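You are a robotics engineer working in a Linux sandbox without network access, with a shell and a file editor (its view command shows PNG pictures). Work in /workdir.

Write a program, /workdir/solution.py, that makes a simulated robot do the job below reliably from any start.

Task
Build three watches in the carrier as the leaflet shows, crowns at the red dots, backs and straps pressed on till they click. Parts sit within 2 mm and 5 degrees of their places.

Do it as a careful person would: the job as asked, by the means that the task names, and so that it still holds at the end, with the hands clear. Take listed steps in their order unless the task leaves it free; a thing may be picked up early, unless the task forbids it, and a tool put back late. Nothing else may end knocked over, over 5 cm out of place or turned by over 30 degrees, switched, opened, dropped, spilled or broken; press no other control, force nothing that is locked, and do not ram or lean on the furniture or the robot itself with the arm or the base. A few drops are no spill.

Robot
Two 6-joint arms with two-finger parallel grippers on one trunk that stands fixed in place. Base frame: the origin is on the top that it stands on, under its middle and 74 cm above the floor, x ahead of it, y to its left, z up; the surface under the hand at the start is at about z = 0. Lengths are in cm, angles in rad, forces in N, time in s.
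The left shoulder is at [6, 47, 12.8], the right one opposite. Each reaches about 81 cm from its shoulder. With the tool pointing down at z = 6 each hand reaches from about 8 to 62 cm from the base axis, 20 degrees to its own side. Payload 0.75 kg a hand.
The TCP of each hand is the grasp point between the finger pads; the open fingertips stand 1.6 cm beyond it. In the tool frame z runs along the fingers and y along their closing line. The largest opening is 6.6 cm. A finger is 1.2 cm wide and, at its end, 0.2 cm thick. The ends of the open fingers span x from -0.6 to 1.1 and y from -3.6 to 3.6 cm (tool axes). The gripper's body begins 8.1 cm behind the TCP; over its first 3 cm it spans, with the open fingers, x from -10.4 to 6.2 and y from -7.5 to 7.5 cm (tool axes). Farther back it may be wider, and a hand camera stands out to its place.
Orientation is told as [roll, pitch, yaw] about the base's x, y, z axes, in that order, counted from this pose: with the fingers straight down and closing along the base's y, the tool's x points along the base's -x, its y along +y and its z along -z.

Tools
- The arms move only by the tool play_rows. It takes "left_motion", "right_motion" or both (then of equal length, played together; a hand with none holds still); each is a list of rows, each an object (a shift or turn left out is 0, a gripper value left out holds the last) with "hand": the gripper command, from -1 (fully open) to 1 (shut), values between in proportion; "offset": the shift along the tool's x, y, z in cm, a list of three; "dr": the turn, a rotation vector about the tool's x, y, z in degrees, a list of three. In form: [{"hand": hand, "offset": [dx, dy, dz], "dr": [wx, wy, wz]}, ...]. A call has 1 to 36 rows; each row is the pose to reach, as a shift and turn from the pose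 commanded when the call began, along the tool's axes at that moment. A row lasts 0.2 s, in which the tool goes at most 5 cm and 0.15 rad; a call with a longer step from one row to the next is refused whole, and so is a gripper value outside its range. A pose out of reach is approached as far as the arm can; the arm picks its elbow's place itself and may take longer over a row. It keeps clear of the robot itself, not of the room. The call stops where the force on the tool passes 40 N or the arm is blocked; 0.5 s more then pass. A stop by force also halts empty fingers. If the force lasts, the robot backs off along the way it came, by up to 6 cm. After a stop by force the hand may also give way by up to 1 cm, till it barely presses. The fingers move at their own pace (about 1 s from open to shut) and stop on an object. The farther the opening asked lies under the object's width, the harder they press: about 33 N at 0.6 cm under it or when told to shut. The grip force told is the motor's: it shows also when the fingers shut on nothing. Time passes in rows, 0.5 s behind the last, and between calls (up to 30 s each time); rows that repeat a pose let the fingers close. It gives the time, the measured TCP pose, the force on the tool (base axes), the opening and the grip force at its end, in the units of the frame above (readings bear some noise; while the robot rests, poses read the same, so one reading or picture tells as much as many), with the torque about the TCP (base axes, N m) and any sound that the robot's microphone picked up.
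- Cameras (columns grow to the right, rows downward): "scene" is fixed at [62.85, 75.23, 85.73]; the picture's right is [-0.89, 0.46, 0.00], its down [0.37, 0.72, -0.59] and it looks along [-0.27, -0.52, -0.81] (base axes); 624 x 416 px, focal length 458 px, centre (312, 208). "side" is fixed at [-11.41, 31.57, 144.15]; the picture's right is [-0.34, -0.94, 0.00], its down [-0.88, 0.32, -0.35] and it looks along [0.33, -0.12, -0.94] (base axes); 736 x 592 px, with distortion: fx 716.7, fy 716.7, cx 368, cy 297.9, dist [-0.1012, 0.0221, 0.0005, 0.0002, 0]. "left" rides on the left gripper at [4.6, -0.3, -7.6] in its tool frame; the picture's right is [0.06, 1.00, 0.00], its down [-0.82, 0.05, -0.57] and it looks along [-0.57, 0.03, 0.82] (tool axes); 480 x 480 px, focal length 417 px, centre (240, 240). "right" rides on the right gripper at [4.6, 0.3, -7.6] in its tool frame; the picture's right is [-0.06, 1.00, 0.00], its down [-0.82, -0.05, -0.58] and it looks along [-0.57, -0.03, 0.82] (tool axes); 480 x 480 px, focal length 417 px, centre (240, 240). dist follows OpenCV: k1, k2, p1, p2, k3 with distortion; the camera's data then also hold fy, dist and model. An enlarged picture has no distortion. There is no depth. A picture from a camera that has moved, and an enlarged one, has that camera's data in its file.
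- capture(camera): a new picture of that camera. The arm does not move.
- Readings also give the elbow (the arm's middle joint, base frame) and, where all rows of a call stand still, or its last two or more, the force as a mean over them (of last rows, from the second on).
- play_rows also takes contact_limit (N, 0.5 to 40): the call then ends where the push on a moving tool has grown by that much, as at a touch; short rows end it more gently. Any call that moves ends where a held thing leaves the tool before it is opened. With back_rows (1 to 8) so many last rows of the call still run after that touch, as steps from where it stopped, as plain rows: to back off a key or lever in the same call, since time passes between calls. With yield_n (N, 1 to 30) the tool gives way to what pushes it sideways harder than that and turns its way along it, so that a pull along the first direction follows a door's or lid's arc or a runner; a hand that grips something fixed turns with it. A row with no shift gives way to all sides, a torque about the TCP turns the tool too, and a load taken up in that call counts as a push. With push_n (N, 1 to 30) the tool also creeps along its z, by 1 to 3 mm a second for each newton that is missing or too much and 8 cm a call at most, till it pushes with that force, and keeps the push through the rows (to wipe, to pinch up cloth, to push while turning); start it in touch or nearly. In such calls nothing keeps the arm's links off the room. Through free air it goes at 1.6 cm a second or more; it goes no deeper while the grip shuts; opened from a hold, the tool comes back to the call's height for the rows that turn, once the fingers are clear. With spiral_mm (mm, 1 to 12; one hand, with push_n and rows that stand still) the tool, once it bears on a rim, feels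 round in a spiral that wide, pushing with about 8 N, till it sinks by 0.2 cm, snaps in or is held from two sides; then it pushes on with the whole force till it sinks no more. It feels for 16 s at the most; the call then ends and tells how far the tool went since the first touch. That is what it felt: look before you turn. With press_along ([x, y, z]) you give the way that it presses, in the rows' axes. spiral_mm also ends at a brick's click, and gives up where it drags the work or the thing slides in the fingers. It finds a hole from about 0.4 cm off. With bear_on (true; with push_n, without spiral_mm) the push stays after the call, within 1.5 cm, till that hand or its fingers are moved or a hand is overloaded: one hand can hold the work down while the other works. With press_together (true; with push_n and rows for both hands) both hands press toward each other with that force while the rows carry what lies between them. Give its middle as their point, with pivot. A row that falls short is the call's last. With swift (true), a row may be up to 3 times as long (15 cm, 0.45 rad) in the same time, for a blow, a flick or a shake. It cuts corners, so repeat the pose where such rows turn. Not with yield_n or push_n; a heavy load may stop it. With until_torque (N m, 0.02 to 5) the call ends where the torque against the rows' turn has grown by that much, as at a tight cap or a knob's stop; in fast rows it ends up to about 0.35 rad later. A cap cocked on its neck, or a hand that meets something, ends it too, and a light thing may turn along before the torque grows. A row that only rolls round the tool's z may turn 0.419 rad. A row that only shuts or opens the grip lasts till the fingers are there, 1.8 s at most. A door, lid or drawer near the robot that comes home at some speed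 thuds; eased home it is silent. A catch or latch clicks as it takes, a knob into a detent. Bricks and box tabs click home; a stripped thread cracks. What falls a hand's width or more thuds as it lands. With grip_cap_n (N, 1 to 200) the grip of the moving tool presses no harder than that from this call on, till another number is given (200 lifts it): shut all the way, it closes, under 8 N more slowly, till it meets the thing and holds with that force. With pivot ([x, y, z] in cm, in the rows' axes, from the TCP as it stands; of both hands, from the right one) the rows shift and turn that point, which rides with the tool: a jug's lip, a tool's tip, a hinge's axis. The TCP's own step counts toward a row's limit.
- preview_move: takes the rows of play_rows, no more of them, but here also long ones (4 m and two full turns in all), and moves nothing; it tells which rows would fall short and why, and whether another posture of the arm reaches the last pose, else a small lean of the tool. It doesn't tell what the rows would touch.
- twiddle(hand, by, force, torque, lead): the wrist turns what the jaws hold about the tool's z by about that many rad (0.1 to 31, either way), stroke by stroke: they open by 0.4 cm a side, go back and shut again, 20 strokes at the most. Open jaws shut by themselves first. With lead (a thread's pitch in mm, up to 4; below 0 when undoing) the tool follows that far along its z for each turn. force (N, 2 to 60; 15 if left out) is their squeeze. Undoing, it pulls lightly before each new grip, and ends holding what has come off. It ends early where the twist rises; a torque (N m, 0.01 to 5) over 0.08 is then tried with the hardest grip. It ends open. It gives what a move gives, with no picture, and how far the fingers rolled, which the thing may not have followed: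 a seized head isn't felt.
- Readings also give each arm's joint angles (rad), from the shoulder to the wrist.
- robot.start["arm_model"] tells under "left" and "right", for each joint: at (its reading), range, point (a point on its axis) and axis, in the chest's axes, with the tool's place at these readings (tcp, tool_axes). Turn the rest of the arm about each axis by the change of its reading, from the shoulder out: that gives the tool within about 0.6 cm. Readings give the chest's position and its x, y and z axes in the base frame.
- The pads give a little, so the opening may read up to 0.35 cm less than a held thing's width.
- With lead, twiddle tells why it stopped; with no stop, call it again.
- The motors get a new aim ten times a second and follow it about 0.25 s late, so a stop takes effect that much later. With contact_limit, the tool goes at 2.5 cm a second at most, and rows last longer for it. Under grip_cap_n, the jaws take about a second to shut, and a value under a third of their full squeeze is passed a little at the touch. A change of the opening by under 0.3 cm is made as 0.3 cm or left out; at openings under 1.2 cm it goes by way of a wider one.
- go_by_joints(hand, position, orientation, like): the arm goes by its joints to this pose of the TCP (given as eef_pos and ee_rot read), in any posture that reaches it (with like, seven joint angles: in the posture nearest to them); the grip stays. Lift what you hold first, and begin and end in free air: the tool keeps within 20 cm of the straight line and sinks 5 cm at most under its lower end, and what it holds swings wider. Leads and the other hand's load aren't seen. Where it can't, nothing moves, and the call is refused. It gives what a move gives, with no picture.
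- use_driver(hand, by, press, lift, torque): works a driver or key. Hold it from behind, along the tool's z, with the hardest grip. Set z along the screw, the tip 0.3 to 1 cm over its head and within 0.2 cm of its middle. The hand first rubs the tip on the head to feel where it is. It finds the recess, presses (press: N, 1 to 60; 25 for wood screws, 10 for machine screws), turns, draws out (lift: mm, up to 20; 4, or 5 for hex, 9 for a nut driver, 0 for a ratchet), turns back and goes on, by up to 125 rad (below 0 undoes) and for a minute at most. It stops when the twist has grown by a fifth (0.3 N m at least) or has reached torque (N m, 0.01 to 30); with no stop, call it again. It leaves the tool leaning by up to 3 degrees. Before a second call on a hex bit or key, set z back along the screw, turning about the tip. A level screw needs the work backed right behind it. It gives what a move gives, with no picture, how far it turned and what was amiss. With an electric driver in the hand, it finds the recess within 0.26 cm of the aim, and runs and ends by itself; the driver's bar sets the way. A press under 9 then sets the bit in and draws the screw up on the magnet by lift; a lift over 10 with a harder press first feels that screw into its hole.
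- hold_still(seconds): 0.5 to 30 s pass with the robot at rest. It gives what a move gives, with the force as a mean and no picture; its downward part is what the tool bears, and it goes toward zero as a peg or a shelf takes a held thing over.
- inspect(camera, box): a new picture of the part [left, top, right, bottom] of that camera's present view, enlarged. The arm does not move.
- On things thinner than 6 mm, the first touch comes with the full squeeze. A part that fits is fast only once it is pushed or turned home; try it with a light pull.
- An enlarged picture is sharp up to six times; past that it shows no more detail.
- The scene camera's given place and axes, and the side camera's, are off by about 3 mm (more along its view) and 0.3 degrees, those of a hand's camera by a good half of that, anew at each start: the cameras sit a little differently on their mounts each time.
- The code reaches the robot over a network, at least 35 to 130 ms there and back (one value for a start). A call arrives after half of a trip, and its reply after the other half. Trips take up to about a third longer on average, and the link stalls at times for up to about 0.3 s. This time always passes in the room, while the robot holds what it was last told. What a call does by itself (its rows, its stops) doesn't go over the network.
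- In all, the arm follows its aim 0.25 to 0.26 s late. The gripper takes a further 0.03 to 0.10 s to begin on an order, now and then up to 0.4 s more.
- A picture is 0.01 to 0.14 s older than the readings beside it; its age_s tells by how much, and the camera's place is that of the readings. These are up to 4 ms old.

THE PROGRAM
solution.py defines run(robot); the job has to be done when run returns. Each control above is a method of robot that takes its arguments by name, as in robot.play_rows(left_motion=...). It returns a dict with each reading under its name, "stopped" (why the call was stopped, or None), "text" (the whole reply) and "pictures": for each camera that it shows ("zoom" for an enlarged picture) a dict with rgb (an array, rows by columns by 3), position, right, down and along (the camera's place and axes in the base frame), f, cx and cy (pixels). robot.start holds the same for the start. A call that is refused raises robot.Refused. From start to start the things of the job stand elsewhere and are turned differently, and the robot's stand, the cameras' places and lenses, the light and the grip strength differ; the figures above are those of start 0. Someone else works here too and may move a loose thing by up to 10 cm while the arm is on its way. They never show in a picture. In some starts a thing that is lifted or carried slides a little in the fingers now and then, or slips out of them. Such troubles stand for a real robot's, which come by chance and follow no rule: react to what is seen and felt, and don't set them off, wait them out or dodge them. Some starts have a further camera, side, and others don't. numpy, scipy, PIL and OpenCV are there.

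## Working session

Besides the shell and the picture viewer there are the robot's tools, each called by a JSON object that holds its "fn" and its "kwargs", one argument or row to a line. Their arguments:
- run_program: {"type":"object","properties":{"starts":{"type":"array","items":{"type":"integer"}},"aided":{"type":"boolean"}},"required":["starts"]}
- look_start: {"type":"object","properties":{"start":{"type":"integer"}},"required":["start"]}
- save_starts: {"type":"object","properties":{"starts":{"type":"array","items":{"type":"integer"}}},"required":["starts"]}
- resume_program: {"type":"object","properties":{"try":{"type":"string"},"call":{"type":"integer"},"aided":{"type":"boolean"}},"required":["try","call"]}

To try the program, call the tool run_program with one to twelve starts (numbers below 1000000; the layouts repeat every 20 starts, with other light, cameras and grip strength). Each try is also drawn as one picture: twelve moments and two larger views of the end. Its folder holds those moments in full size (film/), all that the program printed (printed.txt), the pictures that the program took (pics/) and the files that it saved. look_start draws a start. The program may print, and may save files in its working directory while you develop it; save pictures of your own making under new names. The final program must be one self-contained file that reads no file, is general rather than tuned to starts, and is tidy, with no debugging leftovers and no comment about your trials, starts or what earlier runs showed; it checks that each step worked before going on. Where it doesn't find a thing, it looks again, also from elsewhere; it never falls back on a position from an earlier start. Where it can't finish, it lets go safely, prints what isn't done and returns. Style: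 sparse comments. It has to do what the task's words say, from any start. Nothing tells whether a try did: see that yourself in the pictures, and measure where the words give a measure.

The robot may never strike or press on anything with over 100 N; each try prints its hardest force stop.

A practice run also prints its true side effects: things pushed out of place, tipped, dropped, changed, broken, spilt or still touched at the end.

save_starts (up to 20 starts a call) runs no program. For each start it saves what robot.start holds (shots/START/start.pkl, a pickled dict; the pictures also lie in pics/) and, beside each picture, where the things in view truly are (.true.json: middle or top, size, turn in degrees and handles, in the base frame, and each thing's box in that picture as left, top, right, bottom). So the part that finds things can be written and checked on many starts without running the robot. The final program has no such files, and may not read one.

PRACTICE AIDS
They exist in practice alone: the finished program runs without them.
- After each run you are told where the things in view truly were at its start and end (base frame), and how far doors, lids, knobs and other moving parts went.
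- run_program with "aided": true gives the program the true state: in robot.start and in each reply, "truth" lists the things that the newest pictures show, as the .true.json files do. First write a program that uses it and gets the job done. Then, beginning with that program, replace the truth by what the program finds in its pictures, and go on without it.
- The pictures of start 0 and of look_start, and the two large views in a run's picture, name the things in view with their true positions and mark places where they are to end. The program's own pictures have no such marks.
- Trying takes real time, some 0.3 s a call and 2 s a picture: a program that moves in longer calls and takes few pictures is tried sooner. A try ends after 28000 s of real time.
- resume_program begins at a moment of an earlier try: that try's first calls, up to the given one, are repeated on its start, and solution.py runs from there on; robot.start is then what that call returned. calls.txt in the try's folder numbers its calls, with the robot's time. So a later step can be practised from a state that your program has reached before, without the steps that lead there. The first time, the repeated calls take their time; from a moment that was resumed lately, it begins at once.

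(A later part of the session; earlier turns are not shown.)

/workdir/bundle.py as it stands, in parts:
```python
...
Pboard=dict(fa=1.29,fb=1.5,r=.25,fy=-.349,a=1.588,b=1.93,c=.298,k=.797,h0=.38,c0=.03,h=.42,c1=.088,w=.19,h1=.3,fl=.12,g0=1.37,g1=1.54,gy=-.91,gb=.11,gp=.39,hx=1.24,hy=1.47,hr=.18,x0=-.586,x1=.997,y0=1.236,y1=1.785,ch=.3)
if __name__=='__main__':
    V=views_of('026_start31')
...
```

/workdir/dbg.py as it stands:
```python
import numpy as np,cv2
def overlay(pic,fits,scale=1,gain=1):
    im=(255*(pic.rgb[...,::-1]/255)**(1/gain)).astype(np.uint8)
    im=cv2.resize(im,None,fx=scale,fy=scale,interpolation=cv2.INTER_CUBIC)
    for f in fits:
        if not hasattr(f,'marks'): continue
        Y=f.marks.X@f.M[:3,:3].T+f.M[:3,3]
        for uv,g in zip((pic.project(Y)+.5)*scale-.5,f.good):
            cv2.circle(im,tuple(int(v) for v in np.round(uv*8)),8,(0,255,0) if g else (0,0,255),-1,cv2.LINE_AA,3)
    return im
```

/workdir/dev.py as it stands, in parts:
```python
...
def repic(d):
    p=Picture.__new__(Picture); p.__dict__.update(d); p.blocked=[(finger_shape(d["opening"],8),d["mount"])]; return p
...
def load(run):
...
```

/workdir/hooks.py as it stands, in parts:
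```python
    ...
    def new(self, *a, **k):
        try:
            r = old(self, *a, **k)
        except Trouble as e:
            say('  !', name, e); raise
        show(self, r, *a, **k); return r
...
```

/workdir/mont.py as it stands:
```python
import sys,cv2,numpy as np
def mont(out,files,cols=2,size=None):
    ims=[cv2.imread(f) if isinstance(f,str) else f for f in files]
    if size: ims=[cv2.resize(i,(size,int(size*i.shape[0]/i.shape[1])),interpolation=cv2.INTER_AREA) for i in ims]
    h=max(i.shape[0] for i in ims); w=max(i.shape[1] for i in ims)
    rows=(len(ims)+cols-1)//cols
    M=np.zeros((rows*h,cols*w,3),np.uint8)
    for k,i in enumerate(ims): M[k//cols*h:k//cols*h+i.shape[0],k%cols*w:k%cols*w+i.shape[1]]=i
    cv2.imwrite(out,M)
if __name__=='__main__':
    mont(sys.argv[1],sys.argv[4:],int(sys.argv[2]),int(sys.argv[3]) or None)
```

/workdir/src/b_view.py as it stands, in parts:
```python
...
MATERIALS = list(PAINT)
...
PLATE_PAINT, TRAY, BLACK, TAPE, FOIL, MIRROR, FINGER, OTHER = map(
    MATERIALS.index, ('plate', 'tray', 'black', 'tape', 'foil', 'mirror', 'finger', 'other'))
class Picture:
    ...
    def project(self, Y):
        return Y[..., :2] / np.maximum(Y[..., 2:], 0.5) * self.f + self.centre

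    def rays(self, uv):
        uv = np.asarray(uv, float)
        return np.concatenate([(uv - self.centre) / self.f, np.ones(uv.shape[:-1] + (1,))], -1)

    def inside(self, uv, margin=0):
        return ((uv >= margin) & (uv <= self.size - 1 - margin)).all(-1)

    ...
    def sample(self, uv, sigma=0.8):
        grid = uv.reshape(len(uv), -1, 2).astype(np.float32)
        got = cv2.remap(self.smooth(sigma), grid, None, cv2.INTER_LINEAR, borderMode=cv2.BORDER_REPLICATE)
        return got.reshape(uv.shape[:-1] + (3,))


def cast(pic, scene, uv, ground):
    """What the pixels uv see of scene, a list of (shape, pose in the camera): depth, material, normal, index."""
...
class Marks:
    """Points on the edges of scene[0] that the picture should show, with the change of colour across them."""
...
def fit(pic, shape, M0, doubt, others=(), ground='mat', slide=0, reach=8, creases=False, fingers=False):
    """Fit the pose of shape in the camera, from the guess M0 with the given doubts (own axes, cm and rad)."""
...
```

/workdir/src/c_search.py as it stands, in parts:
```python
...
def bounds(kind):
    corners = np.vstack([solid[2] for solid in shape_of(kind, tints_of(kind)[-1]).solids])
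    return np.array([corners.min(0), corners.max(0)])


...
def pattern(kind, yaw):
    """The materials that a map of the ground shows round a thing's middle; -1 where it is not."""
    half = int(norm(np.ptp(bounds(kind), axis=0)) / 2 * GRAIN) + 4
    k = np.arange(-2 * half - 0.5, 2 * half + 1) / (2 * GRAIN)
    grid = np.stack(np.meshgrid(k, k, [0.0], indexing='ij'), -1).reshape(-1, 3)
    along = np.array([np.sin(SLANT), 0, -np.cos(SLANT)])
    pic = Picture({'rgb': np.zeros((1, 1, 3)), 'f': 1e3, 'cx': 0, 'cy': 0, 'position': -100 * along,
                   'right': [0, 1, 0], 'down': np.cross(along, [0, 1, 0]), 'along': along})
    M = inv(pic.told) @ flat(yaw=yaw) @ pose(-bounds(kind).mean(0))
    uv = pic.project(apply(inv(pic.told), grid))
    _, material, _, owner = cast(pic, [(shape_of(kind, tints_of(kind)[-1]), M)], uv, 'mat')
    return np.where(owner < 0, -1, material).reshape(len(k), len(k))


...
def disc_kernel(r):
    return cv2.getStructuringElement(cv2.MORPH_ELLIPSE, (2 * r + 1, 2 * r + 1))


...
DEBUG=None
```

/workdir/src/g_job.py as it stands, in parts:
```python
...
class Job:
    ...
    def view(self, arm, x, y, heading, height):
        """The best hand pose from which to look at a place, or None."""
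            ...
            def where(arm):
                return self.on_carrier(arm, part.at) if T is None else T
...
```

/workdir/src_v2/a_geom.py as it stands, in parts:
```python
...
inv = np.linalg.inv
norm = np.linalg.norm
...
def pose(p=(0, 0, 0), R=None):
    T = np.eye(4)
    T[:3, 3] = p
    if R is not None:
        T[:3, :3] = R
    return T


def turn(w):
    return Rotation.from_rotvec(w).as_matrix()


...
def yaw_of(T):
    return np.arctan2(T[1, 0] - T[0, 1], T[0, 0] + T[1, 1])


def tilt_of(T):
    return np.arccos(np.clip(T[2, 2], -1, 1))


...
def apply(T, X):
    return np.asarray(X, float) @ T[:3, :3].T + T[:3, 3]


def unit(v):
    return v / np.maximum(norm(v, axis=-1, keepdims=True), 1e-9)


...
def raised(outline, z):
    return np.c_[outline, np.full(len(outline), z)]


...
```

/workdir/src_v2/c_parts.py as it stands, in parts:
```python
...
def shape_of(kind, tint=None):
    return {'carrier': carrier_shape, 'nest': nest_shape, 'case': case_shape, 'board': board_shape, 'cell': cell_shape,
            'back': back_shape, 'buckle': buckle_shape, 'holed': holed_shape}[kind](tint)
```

```bash
cd /workdir && grep -v 'fit p' runs/042_start40/log.txt | cut -c1-170 | sed -n 1,140p
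```

```text
[  16 c8] carrier [ 35.35   9.94   1.42 -89.21] ['case of the pink watch', 'case of the black watch', 'case of the white watch']
[  27 c12]   guess [ 31.01  43.73   0.05 101.99]
[  34 c14] FOUND case of the pink watch [ 30.7   43.83  -0.02 102.08] p5
[  39 c17]    fingers 5.60 -> 5.59 0.2 [ 30.73  43.78   3.67 101.85]
[  41 c19]   servo True p7 [ 0.03 -0.04  0.03] [-0.   0.1 -0. ] r 25
[  42 c21]   servo True p8 [ 0.1  -0.06  0.04] [-0.1  0.  -0.2] r 25
[  44 c22]    fingers 0.00 -> 4.54 9.1 [ 30.79  43.75   0.69 101.75]
[  46 c23]  picked case of the pink watch left heading -0 lean 6 opening 4.54 8.9 [-0.08 -0.    0.05] [ 0.  -0.1  0. ]
[  58 c29]   servo True p10 [-0.03  0.    0.03] [-0.2 -0.1  0.1] r 54
[  60 c31]   servo True p11 [-0.04  0.04  0.01] [-0.   0.   0.1] r 53
[  61 c32]    fingers 5.34 -> 5.34 0.1 [ 35.     2.01   2.13 -89.35]
[  65 c35]  seen p12 case [-0.05 -0.03  0.03] [ 0.2 -0.5  0.3] True
[  65 c35]  put seat
[  65 c35] INSTALL case of the pink watch True real 66 MB 168
[  65 c35]   guess [  33.24   29.46    0.01 -118.53]
[  68 c37] FOUND case of the black watch [  32.79   29.2     0.09 -118.46] p13
[  74 c40]    fingers 5.60 -> 5.7 0.1 [  32.9    29.17    3.8  -118.49]
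[  76 c42]   servo True p15 [ 0.07  0.02 -0.  ] [0.1 0.1 0.1] r 32
[  77 c44]   servo True p16 [0.   0.06 0.09] [-0.   0.   0.1] r 32
[  79 c45]    fingers 0.00 -> 4.54 7.7 [  32.73   29.42    0.71 -118.37]
[  80 c46]  picked case of the black watch left heading -0 lean 0 opening 4.54 8.2 [-0.06  0.    0.09] [0. 0. 0.]
[  86 c50]   servo True p18 [-0.02  0.    0.06] [-0.1  0.   0. ] r 41
[  88 c52]   servo True p19 [-0.02 -0.04  0.02] [-0.2 -0.   0.1] r 41
[  90 c53]    fingers 5.34 -> 5.34 0.1 [ 35.02  17.95   2.19 -89.32]
[  93 c56]  seen p20 case [ 0.06  0.   -0.04] [ 0.1 -1.3  0. ] True
[  93 c56]  put seat
[  93 c56] INSTALL case of the black watch True real 92 MB 168
[ 118 c64]   guess [37.55 59.13 -0.02 56.45]
[ 123 c66] FOUND case of the white watch [37.58 58.98  0.01 56.41] p25
[ 128 c69]    fingers 5.60 -> 5.71 0.1 [37.64 59.    3.67 56.61]
[ 129 c71]   servo True p27 [-0.04 -0.02  0.03] [ 0.  -0.   0.2] r 34
[ 131 c73]   servo True p28 [-0.06 -0.06 -0.06] [-0.1  0.1  0.2] r 34
[ 133 c74]    fingers 0.00 -> 4.54 9.0 [37.57 58.9   0.63 56.49]
[ 134 c75]  picked case of the white watch left heading -0 lean 0 opening 4.54 8.1 [-0.08  0.   -0.06] [-0.  -0.1  0. ]
[ 144 c79]   servo True p30 [ 0.02  0.07 -0.11] [-0.2 -0.2 -0.2] r 47
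[ 149 c85]   servo False p33 [ 0.07 -0.05  0.14] [-1.4 -0.3 -0.3] r 47
[ 153 c89]   servo True p34 [0.01 0.01 0.  ] [ 0.1  0.  -0.3] r 47
[ 154 c91]   servo True p35 [0.01 0.01 0.03] [ 0.1  0.1 -0.3] r 47
[ 156 c92]    fingers 5.34 -> 5.34 0.0 [ 35.05   9.92   2.05 -89.61]
[ 160 c95]  seen p36 case [0.03 0.03 0.02] [ 0.2 -0.6 -0.3] True
[ 160 c95]  put seat
[ 160 c95] INSTALL case of the white watch True real 157 MB 173
[ 160 c95]   guess [ 50.01  45.05   1.66 -83.74]
[ 165 c97] FOUND board of the pink watch [ 50.    45.04   1.52 -84.05] p37
[ 170 c100]    fingers 2.92 -> 3.08 0.0 [49.6  45.1   4.62  6.07]
[ 172 c102]   servo True p39 [-0.02 -0.02 -0.07] [-0.   0.3 -0.2] r 44
[ 174 c104]   servo True p40 [ 0.03 -0.03 -0.04] [ 0.   0.1 -0.1] r 44
[ 175 c105]    fingers 0.00 -> 2.53 8.8 [49.71 44.9   1.48  5.79]
[ 177 c106]  picked board of the pink watch left heading 90 lean 0 opening 2.53 9.1 [ 0.02  0.   -0.12] [ 0.  -0.1  0. ]
[ 187 c112]   servo True p42 [-0.06  0.02 -0.14] [ 0.2 -0.3  0.3] r 53
[ 189 c114]   servo True p43 [ 0.08 -0.1   0.09] [ 0.  -0.6  0.3] r 54
[ 190 c115]    fingers 2.85 -> 2.84 0.0 [34.8   1.9   2.51  0.92]
[ 191 c116]    fingers 2.13 -> 2.24 0.1 [34.77  1.96  2.54  0.86]
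[ 194 c119]  seen p44 board [ 0.03 -0.01  0.06] [ 0.3  0.7 -0.3] True
[ 194 c119]  put seat
[ 194 c119] INSTALL board of the pink watch True real 190 MB 173
[ 194 c119]   guess [ 50.82  37.66   1.6  -84.14]
[ 199 c121] FOUND board of the black watch [ 50.74  37.54   1.48 -83.97] p45
[ 204 c124]    fingers 2.92 -> 3.08 0.0 [50.45 37.47  4.49  6.19]
[ 206 c126]   servo True p47 [-0.02 -0.01  0.01] [0.1 0.2 0.1] r 45
[ 208 c128]   servo True p48 [-0.   -0.04 -0.03] [-0.   0.2  0.1] r 45
[ 209 c129]    fingers 0.00 -> 2.53 9.0 [50.38 37.51  1.46  6.02]
[ 210 c130]  picked board of the black watch left heading 90 lean 0 opening 2.53 9.0 [-0.01  0.   -0.11] [-0.  -0.2 -0. ]
[ 218 c135]   servo True p50 [ 0.02 -0.01  0.02] [ 0.1  0.2 -0.1] r 41
[ 219 c137]   servo True p51 [ 0.   -0.08 -0.02] [ 0.1  0.7 -0. ] r 41
[ 220 c138]    fingers 2.85 -> 2.84 0.0 [34.77 17.96  2.4   0.51]
[ 222 c139]    fingers 2.13 -> 2.24 0.0 [34.79 17.96  2.41  0.4 ]
[ 225 c142]  seen p52 board [-0.    0.03  0.02] [ 0.   0.1 -0. ] True
[ 225 c142]  put seat
[ 225 c142] INSTALL board of the black watch True real 220 MB 173
[ 225 c142]   guess [ 51.36  30.11   1.68 -83.06]
[ 231 c144] FOUND board of the white watch [ 51.42  30.07   1.5  -83.83] p53
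[ 236 c147]    fingers 2.92 -> 3.06 0.1 [51.1  30.02  4.58  6.42]
[ 238 c149]   servo True p55 [-0.01  0.   -0.01] [0.  0.2 0.2] r 48
[ 239 c151]   servo True p56 [ 0.02 -0.03 -0.02] [0.  0.  0.3] r 48
[ 241 c152]    fingers 0.00 -> 2.53 8.6 [51.07 29.98  1.49  6.3 ]
[ 242 c153]  picked board of the white watch left heading 90 lean 0 opening 2.53 9.1 [ 0.02 -0.   -0.1 ] [-0. -0.  0.]
[ 248 c157]   servo True p58 [ 0.02 -0.04 -0.05] [-0.1  0.   0.1] r 47
[ 250 c159]   servo True p59 [ 0.   -0.02 -0.07] [ 0.2 -0.   0.2] r 47
[ 251 c160]    fingers 2.85 -> 2.84 0.1 [34.8   9.94  2.38  0.4 ]
[ 252 c161]    fingers 2.13 -> 2.31 0.1 [34.77  9.98  2.39  0.4 ]
[ 256 c164]  seen p60 board [ 0.01 -0.01  0.06] [-0.1  0.4  0. ] True
[ 256 c164]  put seat
[ 256 c164] INSTALL board of the white watch True real 251 MB 173
[ 256 c164]   guess [ 43.38  36.79   1.28 -83.66]
[ 261 c166] FOUND cell of the pink watch [ 43.24  36.88   1.14 -84.24] p61
[ 265 c170]    fingers 3.00 -> 3.11 0.0 [43.31 36.91  4.42  5.9 ]
[ 267 c173]   servo True p65 [ 0.11 -0.08 -0.  ] [-0.2 -0.1 -0.1] r 39
[ 269 c176]   servo True p67 [ 0.07 -0.06  0.03] [-0.2  0.2 -0.2] r 39
[ 271 c177]    fingers 0.00 -> 2.06 7.6 [43.21 36.78  1.59  6.3 ]
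[ 272 c178]  picked cell of the pink watch left heading 90 lean 0 opening 2.06 8.0 [0.06 0.   0.03] [ 0.  -0.2 -0. ]
[ 279 c184]   servo True p71 [ 0.06 -0.01 -0.14] [0.1 0.1 0.4] r 54
[ 284 c193]   servo False p77 [-0.04 -0.06  0.06] [ 0.4  0.6 -0.1] r 54
[ 289 c198]   servo True p79 [ 0.01 -0.02  0.15] [ 0.3  0.8 -0.1] r 54
[ 294 c207]   servo False p85 [-0.05 -0.13  0.05] [-0.   0.9 -0.3] r 54
[ 298 c212]   servo True p87 [-0.01 -0.02 -0.09] [-0.1  0.4  0.1] r 54
[ 302 c218]   servo True p91 [-0.   -0.05  0.02] [-0.2  0.8  0. ] r 54
[ 303 c219]    fingers 2.38 -> 2.35 0.0 [34.86  1.87  2.28  0.09]
[ 307 c223]  seen p93 cell [ 0.02 -0.06  0.19] [-0.6 -0.3 -0. ] False
[ 307 c224]   CELL [[34.7, 1.9, 2.2]]
[ 307 c224]  put seat
[ 312 c228]   servo True p95 [-0.02 -0.01  0.01] [-0.   0.1 -0.1] r 54
[ 318 c230]    press [-6.7, 9.0, 3.2] [34.68  1.8   2.21  0.11]
[ 320 c231]    press [-2.5, 1.9, -1.2] [34.65  1.85  2.24  0.11]
[ 320 c232]   TOP [ 8.13 -0.46  0.81]
[ 323 c236]  seen p98 cell [-0.02 -0.02 -0.02] [-0.6  1.1  0.7] True
[ 323 c237]   CELL [[34.6, 2.1, 2.0]]
[ 323 c238]  nudged cell of the pink watch
[ 323 c238] INSTALL cell of the pink watch True real 341 MB 173
[ 323 c238]   guess [ 44.18  29.34   1.28 -84.14]
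[ 328 c240] FOUND cell of the black watch [ 44.08  29.36   0.93 -83.93] p100
[ 332 c244]    fingers 3.00 -> 3.04 0.1 [44.11 29.32  4.09  6.02]
[ 334 c247]   servo True p104 [ 0.06 -0.02 -0.02] [-0.4 -0.1 -0.3] r 42
[ 337 c253]   servo True p108 [-0.03 -0.12 -0.04] [ 0.4 -0.  -0.4] r 42
[ 339 c254]    fingers 0.00 -> 2.04 8.1 [43.88 29.25  1.53  5.79]
[ 341 c255]  picked cell of the black watch left heading 90 lean 0 opening 2.04 8.0 [-0.04 -0.   -0.04] [-0.   0.1 -0. ]
[ 351 c266]   servo True p114 [-0.01 -0.   -0.05] [-0.   0.6 -0. ] r 41
[ 352 c269]   servo True p116 [ 0.01 -0.02  0.03] [ 0.1  0.8 -0. ] r 41
[ 354 c270]    fingers 2.36 -> 2.35 0.0 [34.76 17.94  2.23  0.69]
[ 357 c274]  seen p118 cell [-0.01  0.1  -0.01] [ 0.6 -0.6 -0.2] True
[ 357 c275]   CELL [[34.7, 17.9, 2.2]]
[ 357 c276]  put seat
[ 362 c280]   servo True p121 [-0.01 -0.01  0.04] [0.4 0.1 0.5] r 41
[ 368 c282]    press [-0.9, 0.1, 3.8] [34.93 17.76  2.22  0.69]
[ 370 c283]    press [-0.1, 0.7, -3.6] [34.91 17.94  2.22  0.51]
[ 370 c284]   TOP [-7.94 -0.15  0.8 ]
[ 373 c288]  seen p124 cell [-0.08  0.01 -0.08] [-1.5 -0.6  0.1] True
[ 373 c289]   CELL [[34.7, 18.1, 2.0]]
[ 373 c290]  nudged cell of the black watch
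[ 373 c290] INSTALL cell of the black watch True real 396 MB 173
[ 373 c290]   guess [ 42.69  44.42   1.22 -83.53]
[ 379 c292] FOUND cell of the white watch [ 42.58  44.28   1.11 -84.55] p126
[ 383 c296]    fingers 3.00 -> 2.98 0.0 [42.61 44.27  4.43  5.39]
[ 385 c299]   servo True p130 [ 0.09 -0.08  0.03] [-0.3 -0.1 -0.4] r 37
[ 386 c302]   servo True p132 [0.01 0.02 0.  ] [ 0.4 -0.2  0.5] r 37
[ 389 c303]    fingers 0.00 -> 2.06 6.6 [42.46 44.23  1.57  6.42]
[ 390 c304]  picked cell of the white watch left heading 90 lean 0 opening 2.06 7.0 [ 0.01 -0.    0.  ] [ 0.   0.2 -0. ]
[ 398 c311]   servo True p136 [0.05 0.   0.06] [-0.5  0.4  0. ] r 47
[ 400 c314]   servo True p138 [0.04 0.01 0.03] [-0.3  0.6  0. ] r 47
[ 402 c315]    fingers 2.38 -> 2.35 0.1 [34.9   9.94  2.25  0.12]
```

```bash
cd /workdir && for r in 042_start58 042_start40 042_start47 042_start43; do echo == $r; grep -v 'fit p' runs/$r/log.txt | awk '/   press /{last=$0; n++} /EVENT/{ev=$0} / pressed /{print n, $0, "|", substr(last,14,40), "|", substr(ev,14,50); n=0; ev=""}'; done; grep -h -A1 -B3 'TOP' runs/042_start43/log.txt | grep -v 'fit p' | cut -c1-120 | head -60
```

```text
== 042_start58
14 [ 656 c463]  pressed back of the pink watch True |   press [-0.8, -0.6, -1.1] [34.98 -7.87  |   EVENT  ['heard: snap']
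5 [ 991 c591]  pressed back of the white watch True |   press [-4.1, -6.8, -4.2] [34.89  0.07  |   EVENT  ['heard: snap']
6 [1049 c627]  pressed buckle strap of the pink watch True |   press [0.2, -0.5, -1.4] [ 34.59  -8.03 |   EVENT  ['heard: snap']
9 [1150 c689]  pressed buckle strap of the black watch False |   press [2.2, -3.8, 0.2] [34.22  7.76  2 | 
7 [1171 c704]  pressed buckle strap of the black watch True |   press [-3.0, 4.3, -2.3] [34.34  7.78   |   EVENT  ['heard: snap']
5 [1228 c739]  pressed buckle strap of the white watch True |   press [-3.8, -6.3, -3.2] [ 34.56  -0.0 |   EVENT  ['heard: snap']
5 [1286 c776]  pressed holed strap of the pink watch True |   press [0.0, 0.4, -1.7] [ 35.32  -8.15  |   EVENT  ['heard: snap']
4 [1383 c836]  pressed holed strap of the black watch True |   press [-3.0, 3.5, -3.3] [35.18  7.8    |   EVENT  ['heard: snap']
5 [1473 c895]  pressed holed strap of the white watch True |   press [-4.8, -6.6, -2.3] [ 35.34   0.3 |   EVENT  ['heard: snap']
== 042_start40
11 [ 491 c385]  pressed back of the pink watch True |   press [0.8, 2.7, -1.7] [34.66  2.52  3 |   EVENT  ['heard: snap']
4 [ 575 c442]  pressed back of the black watch True |   press [-2.6, 2.9, -2.8] [35.06 18.04   |   EVENT  ['heard: snap']
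5 [ 712 c530]  pressed back of the white watch True |   press [-2.5, 2.5, -3.4] [35.07 10.05   |   EVENT  ['heard: snap']
5 [ 786 c582]  pressed buckle strap of the pink watch True |   press [-3.4, -7.2, -2.0] [ 34.07   1.7 |   EVENT  ['heard: snap']
6 [ 874 c638]  pressed buckle strap of the black watch True |   press [0.6, 0.0, 0.4] [ 34.73  17.86   |   EVENT  ['heard: snap']
5 [ 968 c698]  pressed buckle strap of the white watch True |   press [-1.1, 2.0, -3.5] [34.66 10.12   |   EVENT  ['heard: snap']
3 [1035 c743]  pressed holed strap of the pink watch True |   press [6.1, 9.7, 1.0] [ 35.     2.37   |   EVENT  ['heard: snap']
5 [1124 c799]  pressed holed strap of the black watch True |   press [-1.1, 1.5, -1.6] [ 35.33  17.93 |   EVENT  ['heard: snap']
4 [1214 c855]  pressed holed strap of the white watch True |   press [-2.2, 2.7, -2.5] [ 35.36   9.99 |   EVENT  ['heard: snap']
== 042_start47
10 [ 549 c433]  pressed back of the pink watch True |   press [-4.4, -10.6, -4.1] [25.09  2.48 |   EVENT  ['heard: snap']
5 [ 633 c490]  pressed back of the black watch True |   press [0.1, -1.6, -3.9] [ 24.83  17.6  |   EVENT  ['heard: snap']
5 [ 720 c555]  pressed back of the white watch True |   press [-1.1, 0.8, -2.9] [24.78  9.66   |   EVENT  ['heard: snap']
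5 [ 786 c600]  pressed buckle strap of the pink watch True |   press [-0.9, -1.9, -1.2] [24.54  2.39  |   EVENT  ['heard: snap']
6 [ 874 c655]  pressed buckle strap of the black watch True |   press [-0.8, 1.5, -3.3] [ 24.4   17.63 |   EVENT  ['heard: snap']
6 [ 977 c719]  pressed buckle strap of the white watch True |   press [0.7, -1.1, -2.5] [ 24.17   9.61 |   EVENT  ['heard: snap']
7 [1048 c768]  pressed holed strap of the pink watch True |   press [-3.9, -10.2, -4.3] [25.62  2.37 |   EVENT  ['heard: snap']
6 [1146 c833]  pressed holed strap of the black watch True |   press [-0.1, 0.4, -1.9] [25.32 17.77   |   EVENT  ['heard: snap']
6 [1250 c896]  pressed holed strap of the white watch True |   press [3.7, -6.1, -0.6] [25.21  9.79   |   EVENT  ['heard: snap']
== 042_start43
20 [ 953 c673]  pressed back of the pink watch True |   press [-0.6, 0.8, -1.0] [ 35.46 -18.66 |   EVENT  ['heard: snap']
4 [1010 c714]  pressed back of the black watch True |   press [2.2, 3.3, -1.2] [35.5  -3.01  2 |   EVENT  ['heard: snap']
5 [1062 c751]  pressed back of the white watch True |   press [0.2, 1.4, -0.6] [ 35.45 -10.7   |   EVENT  ['heard: snap']
6 [1130 c797]  pressed buckle strap of the pink watch True |   press [0.5, -0.8, -3.4] [ 35.03 -18.63 |   EVENT  ['heard: snap']
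6 [1200 c843]  pressed buckle strap of the black watch True |   press [-0.5, -0.9, -1.4] [ 35.02  -2.9 |   EVENT  ['heard: snap']
6 [1258 c881]  pressed buckle strap of the white watch True |   press [3.1, 4.7, -0.7] [ 35.13 -10.76  |   EVENT  ['heard: snap']
5 [1314 c916]  pressed holed strap of the pink watch True |   press [1.6, 1.9, -1.0] [ 35.69 -18.71  |   EVENT  ['heard: snap']
6 [1374 c955]  pressed holed strap of the black watch True |   press [1.3, 0.7, -0.4] [ 35.63  -3.12  |   EVENT  ['heard: snap']
5 [1431 c993]  pressed holed strap of the white watch True |   press [1.4, 0.0, -2.2] [ 35.8  -10.77  |   EVENT  ['heard: snap']
[ 519 c332]    press [-2.3, -3.8, 5.4] [ 35.17 -19.07   2.22   5.84]
[ 521 c333]    press [2.9, 3.9, -2.3] [ 35.16 -18.84   2.2    5.72]
[ 521 c334]   TOP [ 8.05 -0.24  0.89]
--
[ 585 c384]    press [-8.5, -11.8, 5.8] [35.25 -3.17  2.07  3.73]
[ 587 c385]    press [-4.0, -5.8, -2.5] [35.29 -2.95  2.1   3.62]
[ 587 c386]   TOP [-7.9  -0.26  0.85]
--
[ 676 c464]    press [-5.5, -7.2, 4.5] [ 35.32 -11.11   2.18   5.26]
[ 677 c465]    press [-4.1, -5.2, -2.8] [ 35.31 -11.05   2.19   5.14]
[ 677 c466]   TOP [ 0.22 -0.21  0.88]
--
[ 692 c477]    press [-1.3, -4.0, 8.7] [ 35.39 -11.03   2.11   5.42]
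[ 694 c478]    press [4.5, 6.4, -0.6] [ 35.45 -10.7    2.09   5.29]
[ 694 c479]   TOP [-0.12 -0.05  0.8 ]
--
[ 709 c490]    press [-1.3, -2.9, 7.0] [ 35.42 -11.01   2.12   5.37]
[ 711 c491]    press [3.1, 3.7, -0.9] [ 35.45 -10.82   2.11   5.24]
[ 711 c492]   TOP [-0.04 -0.06  0.83]
--
[ 850 c598]    press [0.5, -1.3, 11.9] [  35.08  -10.85    2.08 -174.5 ]
[ 852 c599]    press [-4.1, -6.0, -3.2] [  35.06  -10.79    2.13 -174.55]
[ 852 c600]   TOP [-0.   -0.28  0.83]
--
[ 867 c611]    press [-2.1, -5.3, 5.1] [  35.21  -11.13    2.11 -174.66]
[ 868 c612]    press [0.7, -0.7, -1.9] [  35.09  -10.87    2.1  -174.89]
[ 868 c613]   TOP [ 0.08 -0.27  0.82]
--
[ 883 c624]    press [1.3, 0.7, 10.4] [  35.1   -10.99    2.07 -174.49]
[ 885 c625]    press [-0.7, -2.7, -3.2] [  35.02  -10.79    2.1  -174.76]
[ 885 c626]   TOP [ 0.02 -0.34  0.81]
```

```bash
cd /workdir && cp -r src src_v3 && cat > src/c_stray.py <<'EOF'


# ---------------------------------------------------------------- finding a dropped thing

FINE = 6.0
BEARINGS = 16
# The ranges of log(red / green), log(blue / green) and log(brightness / that of the ground) on each material.
GREY, ANY = ((-0.1, 0.1), (-0.13, 0.16)), (-9, 9)
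LOOKS = {'mat': ((-9, -0.25), (0.1, 9), ANY), 'plate': (*GREY, (-0.3, 0.2)), 'tray': (*GREY, (-0.3, 0.2)),
         'black': (*GREY, (-9, -0.3)), 'lens': (*GREY, (-9, -0.3)), 'white': (*GREY, (0.15, 9)),
         'pink': ((0.22, 0.9), (0, 0.3), ANY), 'pcb': ((0.18, 9), (-0.3, 0.3), (-9, 0.2)), 'dot': ((0.8, 9), ANY, ANY),
         'gold': ((0.08, 0.3), (-0.7, -0.22), ANY), 'tape': ((0.05, 0.45), (-9, -0.75), ANY),
         'flex': ((0.15, 9), (-9, -0.5), ANY), 'green': ((-9, -0.3), (-9, -0.1), ANY)}
RANGES = np.array([LOOKS.get(name, (*GREY, ANY)) for name in MATERIALS], np.float32)


class Evidence:
    """How strongly the colours at a grid of pixels speak for a material, and against what is known to be there."""

    def __init__(self, pic, uv):
        def trace(scene, at):
            return [a.reshape(at.shape[:2]) for a in cast(pic, scene, at.reshape(-1, 2), 'mat')[1::2]]

        coarse = np.stack(np.meshgrid(*(np.arange(2.0, n, 4) for n in pic.size)), -1)
        light = pic.sample(coarse, 1.2).mean(-1)
        ground = cv2.medianBlur(np.where(trace(pic.blocked, coarse)[1] < 0, light, np.median(light)).astype(np.uint8), 39)
        ground = cv2.remap(ground, (uv / 4).astype(np.float32), None, cv2.INTER_LINEAR, borderMode=cv2.BORDER_REPLICATE)
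        r, g, b = np.moveaxis(pic.sample(uv) + 6, -1, 0)
        self.colour = np.log(np.stack([r / g, b / g, (r + g + b) / 3 / (ground + 6.0)], -1))
        self.known, owner = trace(pic.known + pic.blocked, uv)
        self.seen = pic.inside(uv) & (self.known != FINGER)
        self.explained = np.maximum(self.suits(self.known), self.suits(TRAY) * (owner < 0))

    def suits(self, material):
        off = np.maximum(RANGES[material, :, 0] - self.colour, 0) + np.maximum(self.colour - RANGES[material, :, 1], 0)
        return np.exp(-0.5 * ((off / [0.06, 0.06, 0.12]) ** 2).sum(-1))

    def of(self, material):
        return self.seen * (self.suits(material) * (1.6 - 0.8 * self.explained) - 0.6)


def shares(material):
    """A weight for each sample of a thing's materials, by which the small ones count too."""
    weight = np.bincount(material)[material] ** -0.5
    return weight / weight.sum()


@lru_cache(None)
def top_view(kind, tint):
    """A thing as seen from above, round its middle: its marks, with the way across them and their sort of edge,
    and samples of its faces, with their materials."""
    pic = Picture({'rgb': np.zeros((400, 400, 3)), 'f': 1e3, 'cx': 200, 'cy': 200, 'position': (0, 0, 50),
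                   'right': (1, 0, 0), 'down': (0, -1, 0), 'along': (0, 0, -1)})
    middle = bounds(kind).mean(0)
    scene = [(shape_of(kind, tint), inv(pic.told) @ pose(-middle))]
    marks = Marks(pic, scene, 'plate')
    pick = np.arange(0, len(marks.X), len(marks.X) // 130 + 1)
    sign = np.where(marks.change[:, :1] < 0, -1, 1)
    sorts, sort = np.unique(np.round(2 * marks.change * sign)[pick] + 0.0, axis=0, return_inverse=True)
    uv = np.random.default_rng(0).permutation(np.mgrid[60:340:2, 60:340:2].reshape(2, -1).T.astype(float))
    depth, material, _, owner = cast(pic, scene, uv, 'mat')
    groups = [np.flatnonzero((material == k) & (owner == 0)) for k in range(OTHER)]
    scale = 70 / sum(len(group) ** 0.5 for group in groups)
    faces = np.concatenate([group[:int(np.ceil(scale * len(group) ** 0.5))] for group in groups])
    return ((marks.X - middle)[pick], raised(marks.across * [1, -1] * sign, 0)[pick], sort.ravel(), unit(sorts),
            apply(pic.told, pic.rays(uv[faces]) * depth[faces, None]), material[faces])


@lru_cache(None)
def attitudes(kind):
    """The turns in which a thing may come to lie."""
    size = np.ptp(bounds(kind), axis=0)
    steepest = np.minimum(0.65, 2.6 / size[1::-1])
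    tilts = [(0, 0, 0)] + [(*(share * steepest * [np.cos(a), np.sin(a)]), 0)
                           for share, count in ((0.55, 6), (1, 8)) for a in np.arange(count) * 2 * np.pi / count]
    count = 4 * int(3 + 2 * size.max())
    return np.array([turn([0, 0, yaw]) @ turn(tilt) for yaw in np.arange(count) * 2 * np.pi / count for tilt in tilts])


def edge_maps(pic, uv, evidence, sorts):
    """For each sort of edge and each bearing, how clearly the pixels uv show such an edge nearby that is new."""
    old = cv2.morphologyEx(evidence.known.astype(np.uint8), cv2.MORPH_GRADIENT, disc_kernel(1)) > 0
    weight = cv2.erode(evidence.seen.astype(np.uint8), np.ones((5, 5))) * np.where(old, 50, 100)
    slopes = np.stack(np.gradient(pic.sample(uv, 1.2), axis=(0, 1)), 2)
    maps = []
    for change in sorts:
        slope = slopes @ change
        steep = norm(slope, axis=-1)
        clear = weight * np.tanh(steep / 14) * (steep / (norm(slopes, axis=(2, 3)) + 1))
        maps.append([cv2.dilate((clear * np.maximum(unit(slope) @ [np.cos(a), np.sin(a)], 0) ** 6).astype(np.int16),
                                disc_kernel(1)) for a in np.arange(BEARINGS) * 2 * np.pi / BEARINGS])
    return maps


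def likely_poses(pic, kind, tint, xy, reach, most=6):
    """The poses of a thing's middle, within reach of xy, at which its edges and colours match the picture best."""
    X, across, sort, sorts, faces, material = top_view(kind, tint)
    rim, span = int(1.6 * FINE * norm(X, axis=1).max()) + 2, int(2 * reach * FINE)
    middle = np.array([*xy, 1.4])
    corner = pose(middle - np.array([1, 1, 0]) * (rim + span / 2) / FINE)
    k = np.arange(span + 2 * rim) / FINE
    uv = pic.project(apply(inv(pic.eye) @ corner, np.stack(np.meshgrid(k, k, [0.0], indexing='ij'), -1)[:, :, 0]))
    evidence = Evidence(pic, uv)
    edges = edge_maps(pic, uv, evidence, sorts)
    colours = {m: (100 * len(X) / len(faces) * evidence.of(m)).astype(np.int16) for m in set(material)}
    for m in colours:
        if (material == m).sum() < 10:
            colours[m] = cv2.dilate(colours[m], disc_kernel(1))
    ray = middle - pic.eye[:3, 3]
    onto = np.c_[np.eye(2), -ray[:2] / ray[2]]
    best, which = np.zeros((span, span), np.int16), np.zeros((span, span), int)
    for index, R in enumerate(attitudes(kind)):
        at = np.clip(np.round(np.vstack([X, faces]) @ (onto @ R).T * FINE).astype(int) + rim, 0, 2 * rim)
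        way = across[:, :2] @ inv((onto @ R)[:, :2])
        bearing = np.round(np.arctan2(way[:, 1], way[:, 0]) / (2 * np.pi) * BEARINGS).astype(int)
        maps = [edges[s][b] for s, b in zip(sort, bearing)] + [colours[m] for m in material]
        score = np.full_like(best, -40 * len(X) * (1 - R[2, 2]))
        for (i, j), values in zip(at.tolist(), maps):
            score += values[i:i + span, j:j + span]
        np.copyto(which, index, where=score > best)
        np.maximum(best, score, out=best)
    peaks = np.argwhere((best == cv2.dilate(best, disc_kernel(3))) & (best > max(35 * len(X), 0.6 * best.max())))
    for i, j in sorted(peaks, key=lambda at: -best[at[0], at[1]])[:most]:
        if DEBUG: DEBUG.note = best[i, j] / len(X)
        yield corner @ pose(((i + rim) / FINE, (j + rim) / FINE, 0), attitudes(kind)[which[i, j]])


def colour_match(pic, shape, M):
    """The mean evidence for a shape at M in the picture, and the part of it in view."""
    box = np.clip(pic.project(apply(M, np.vstack([solid[2] for solid in shape.solids]))), -pic.size, 2 * pic.size)
    pitch = max(1.0, np.sqrt(np.prod(np.ptp(box, axis=0)) / 5000))
    uv = np.stack(np.meshgrid(*(np.arange(a, b + pitch, pitch) for a, b in zip(box.min(0), box.max(0)))), -1)
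    material, owner = (a.reshape(uv.shape[:2]) for a in cast(pic, [(shape, M)], uv.reshape(-1, 2), 'mat')[1::2])
    evidence = Evidence(pic, uv)
    own = (owner == 0) & (material != OTHER)
    seen = own & evidence.seen
    return (shares(material[seen]) @ evidence.of(material)[seen], seen.sum() / own.sum()) if seen.any() else (0, 0)


def strays(pic, kind, tint, xy, reach):
    """Where the picture may show a dropped thing, lying anyhow within reach of xy: (merit, pose), the best first."""
    shape, middle = shape_of(kind, tint), pose(bounds(kind).mean(0))
    found = []
    for at in likely_poses(pic, kind, tint, xy, reach):
        f = fit(pic, shape, inv(pic.eye) @ at @ inv(middle), [1, 1, 1, 0.2, 0.2, 0.2], pic.blocked, 'plate',
                0.3 * pic.f / norm((at - pic.eye)[:3, 3]), 5.5)
        match, shown = colour_match(pic, shape, f.M)
        T = pic.eye @ f.M
        ok = shown > 0.6 and abs((T @ middle)[2, 3] - 1.5) < 3.5 and T[2, 2] > 0.5
        if DEBUG: DEBUG(kind, tint, ok, f, match, shown, pic)
        if ok and f.share > 0.45:
            found.append((f.share + match, T))
    return sorted(found, key=lambda pair: -pair[0])
EOF
cat > ts.py <<'EOF'
from dev import *
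import json
def raw(path,opening=6.6):
    d=json.load(open(path.replace('.png','.json'))); d['rgb']=cv2.imread(path)[...,::-1]
    return d
def show(pics,kind,tint,xys,out='v/a.png'):
    import dev
    ims=[]
    for p,xy in zip(pics,xys):
        fs=[]
        def dbg(kind,tint,ok,f,match,shown,pic):
            T=pic.eye@f.M@pose(bounds(kind).mean(0))
            print('   %.0f'%dbg.note,ok,'share %.2f n %d match %.2f shown %.2f'%(f.share,f.count,match,shown),np.round(T[:3,3],1),'yaw %.0f tilt %.0f'%(deg(yaw_of(T)),deg(tilt_of(T))))
            if ok: fs.append((f.share+match,f))
        dev.DEBUG=dbg; t=time.time(); r=list(strays(p,kind,tint,xy,11)); print(getattr(p,'n',0),'%.1fs'%(time.time()-t))
        ims.append(overlay(p,[f for _,f in sorted(fs,key=lambda x:-x[0])[:1]],1,1.2)[::-1,::-1].copy())
    mont(out,ims,3)
if __name__=='__main__':
    pics,L=load('042_start58')
    ps=[repic(pics[n]) for n in (194,198,201)]
    for f in ('495_right','501_right','507_left'):
        p=Picture(raw(f'runs/041_start25/pics/{f}.png')); p.eye=p.told; q=ps[0]; p.blocked=q.blocked; ps.append(p)
    for p in ps: p.known=[]
    show(ps,'back','black',[(27,-18)]*3+[(28,2)]*3)
EOF
python ts.py
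```

```text
   123 True share 0.85 n 94 match 0.58 shown 1.00 [ 27.  -20.6   1. ] yaw 65 tilt 3
   116 True share 0.48 n 39 match 0.67 shown 1.00 [ 28.3 -21.2   1. ] yaw 162 tilt 37
194 0.5s
   141 True share 0.93 n 75 match 0.66 shown 1.00 [ 27.2 -20.3   1. ] yaw 63 tilt 16
198 0.4s
   135 True share 0.92 n 108 match 0.67 shown 1.00 [ 27.1 -20.4   0.9] yaw 64 tilt 17
   87 True share 0.45 n 60 match 0.22 shown 1.00 [ 29.6 -21.9   1.4] yaw -135 tilt 5
201 0.5s
   122 True share 0.57 n 20 match 0.73 shown 1.00 [29.9  5.7  1.1] yaw -165 tilt 34
   116 True share 0.65 n 42 match 0.57 shown 1.00 [28.8  3.9  1.4] yaw -15 tilt 22
   97 True share 0.57 n 26 match 0.60 shown 1.00 [28.6  2.5  1.5] yaw -83 tilt 34
   95 True share 0.56 n 42 match 0.32 shown 1.00 [30.5  3.4  1.7] yaw 166 tilt 22
0 0.5s
   129 True share 0.44 n 24 match 0.58 shown 1.00 [29.4  2.4  1.7] yaw -89 tilt 33
   119 True share 0.45 n 36 match 0.57 shown 1.00 [29.8  3.1  1.7] yaw 145 tilt 2
   93 True share 0.44 n 27 match 0.38 shown 1.00 [29.7  1.2  1.5] yaw 99 tilt 36
0 0.5s
   123 True share 0.60 n 58 match 0.60 shown 1.00 [29.4  5.6  1. ] yaw -15 tilt 5
   99 True share 0.49 n 27 match 0.55 shown 1.00 [29.3  6.7  1.4] yaw -126 tilt 34
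   96 True share 0.57 n 30 match 0.55 shown 1.00 [29.4  7.5  1.4] yaw -175 tilt 38
   96 True share 0.43 n 38 match 0.35 shown 1.00 [28.3  7.7  1.6] yaw 15 tilt 25
   86 True share 0.51 n 36 match 0.23 shown 1.00 [29.5  3.   1.4] yaw 98 tilt 38
0 0.5s
```

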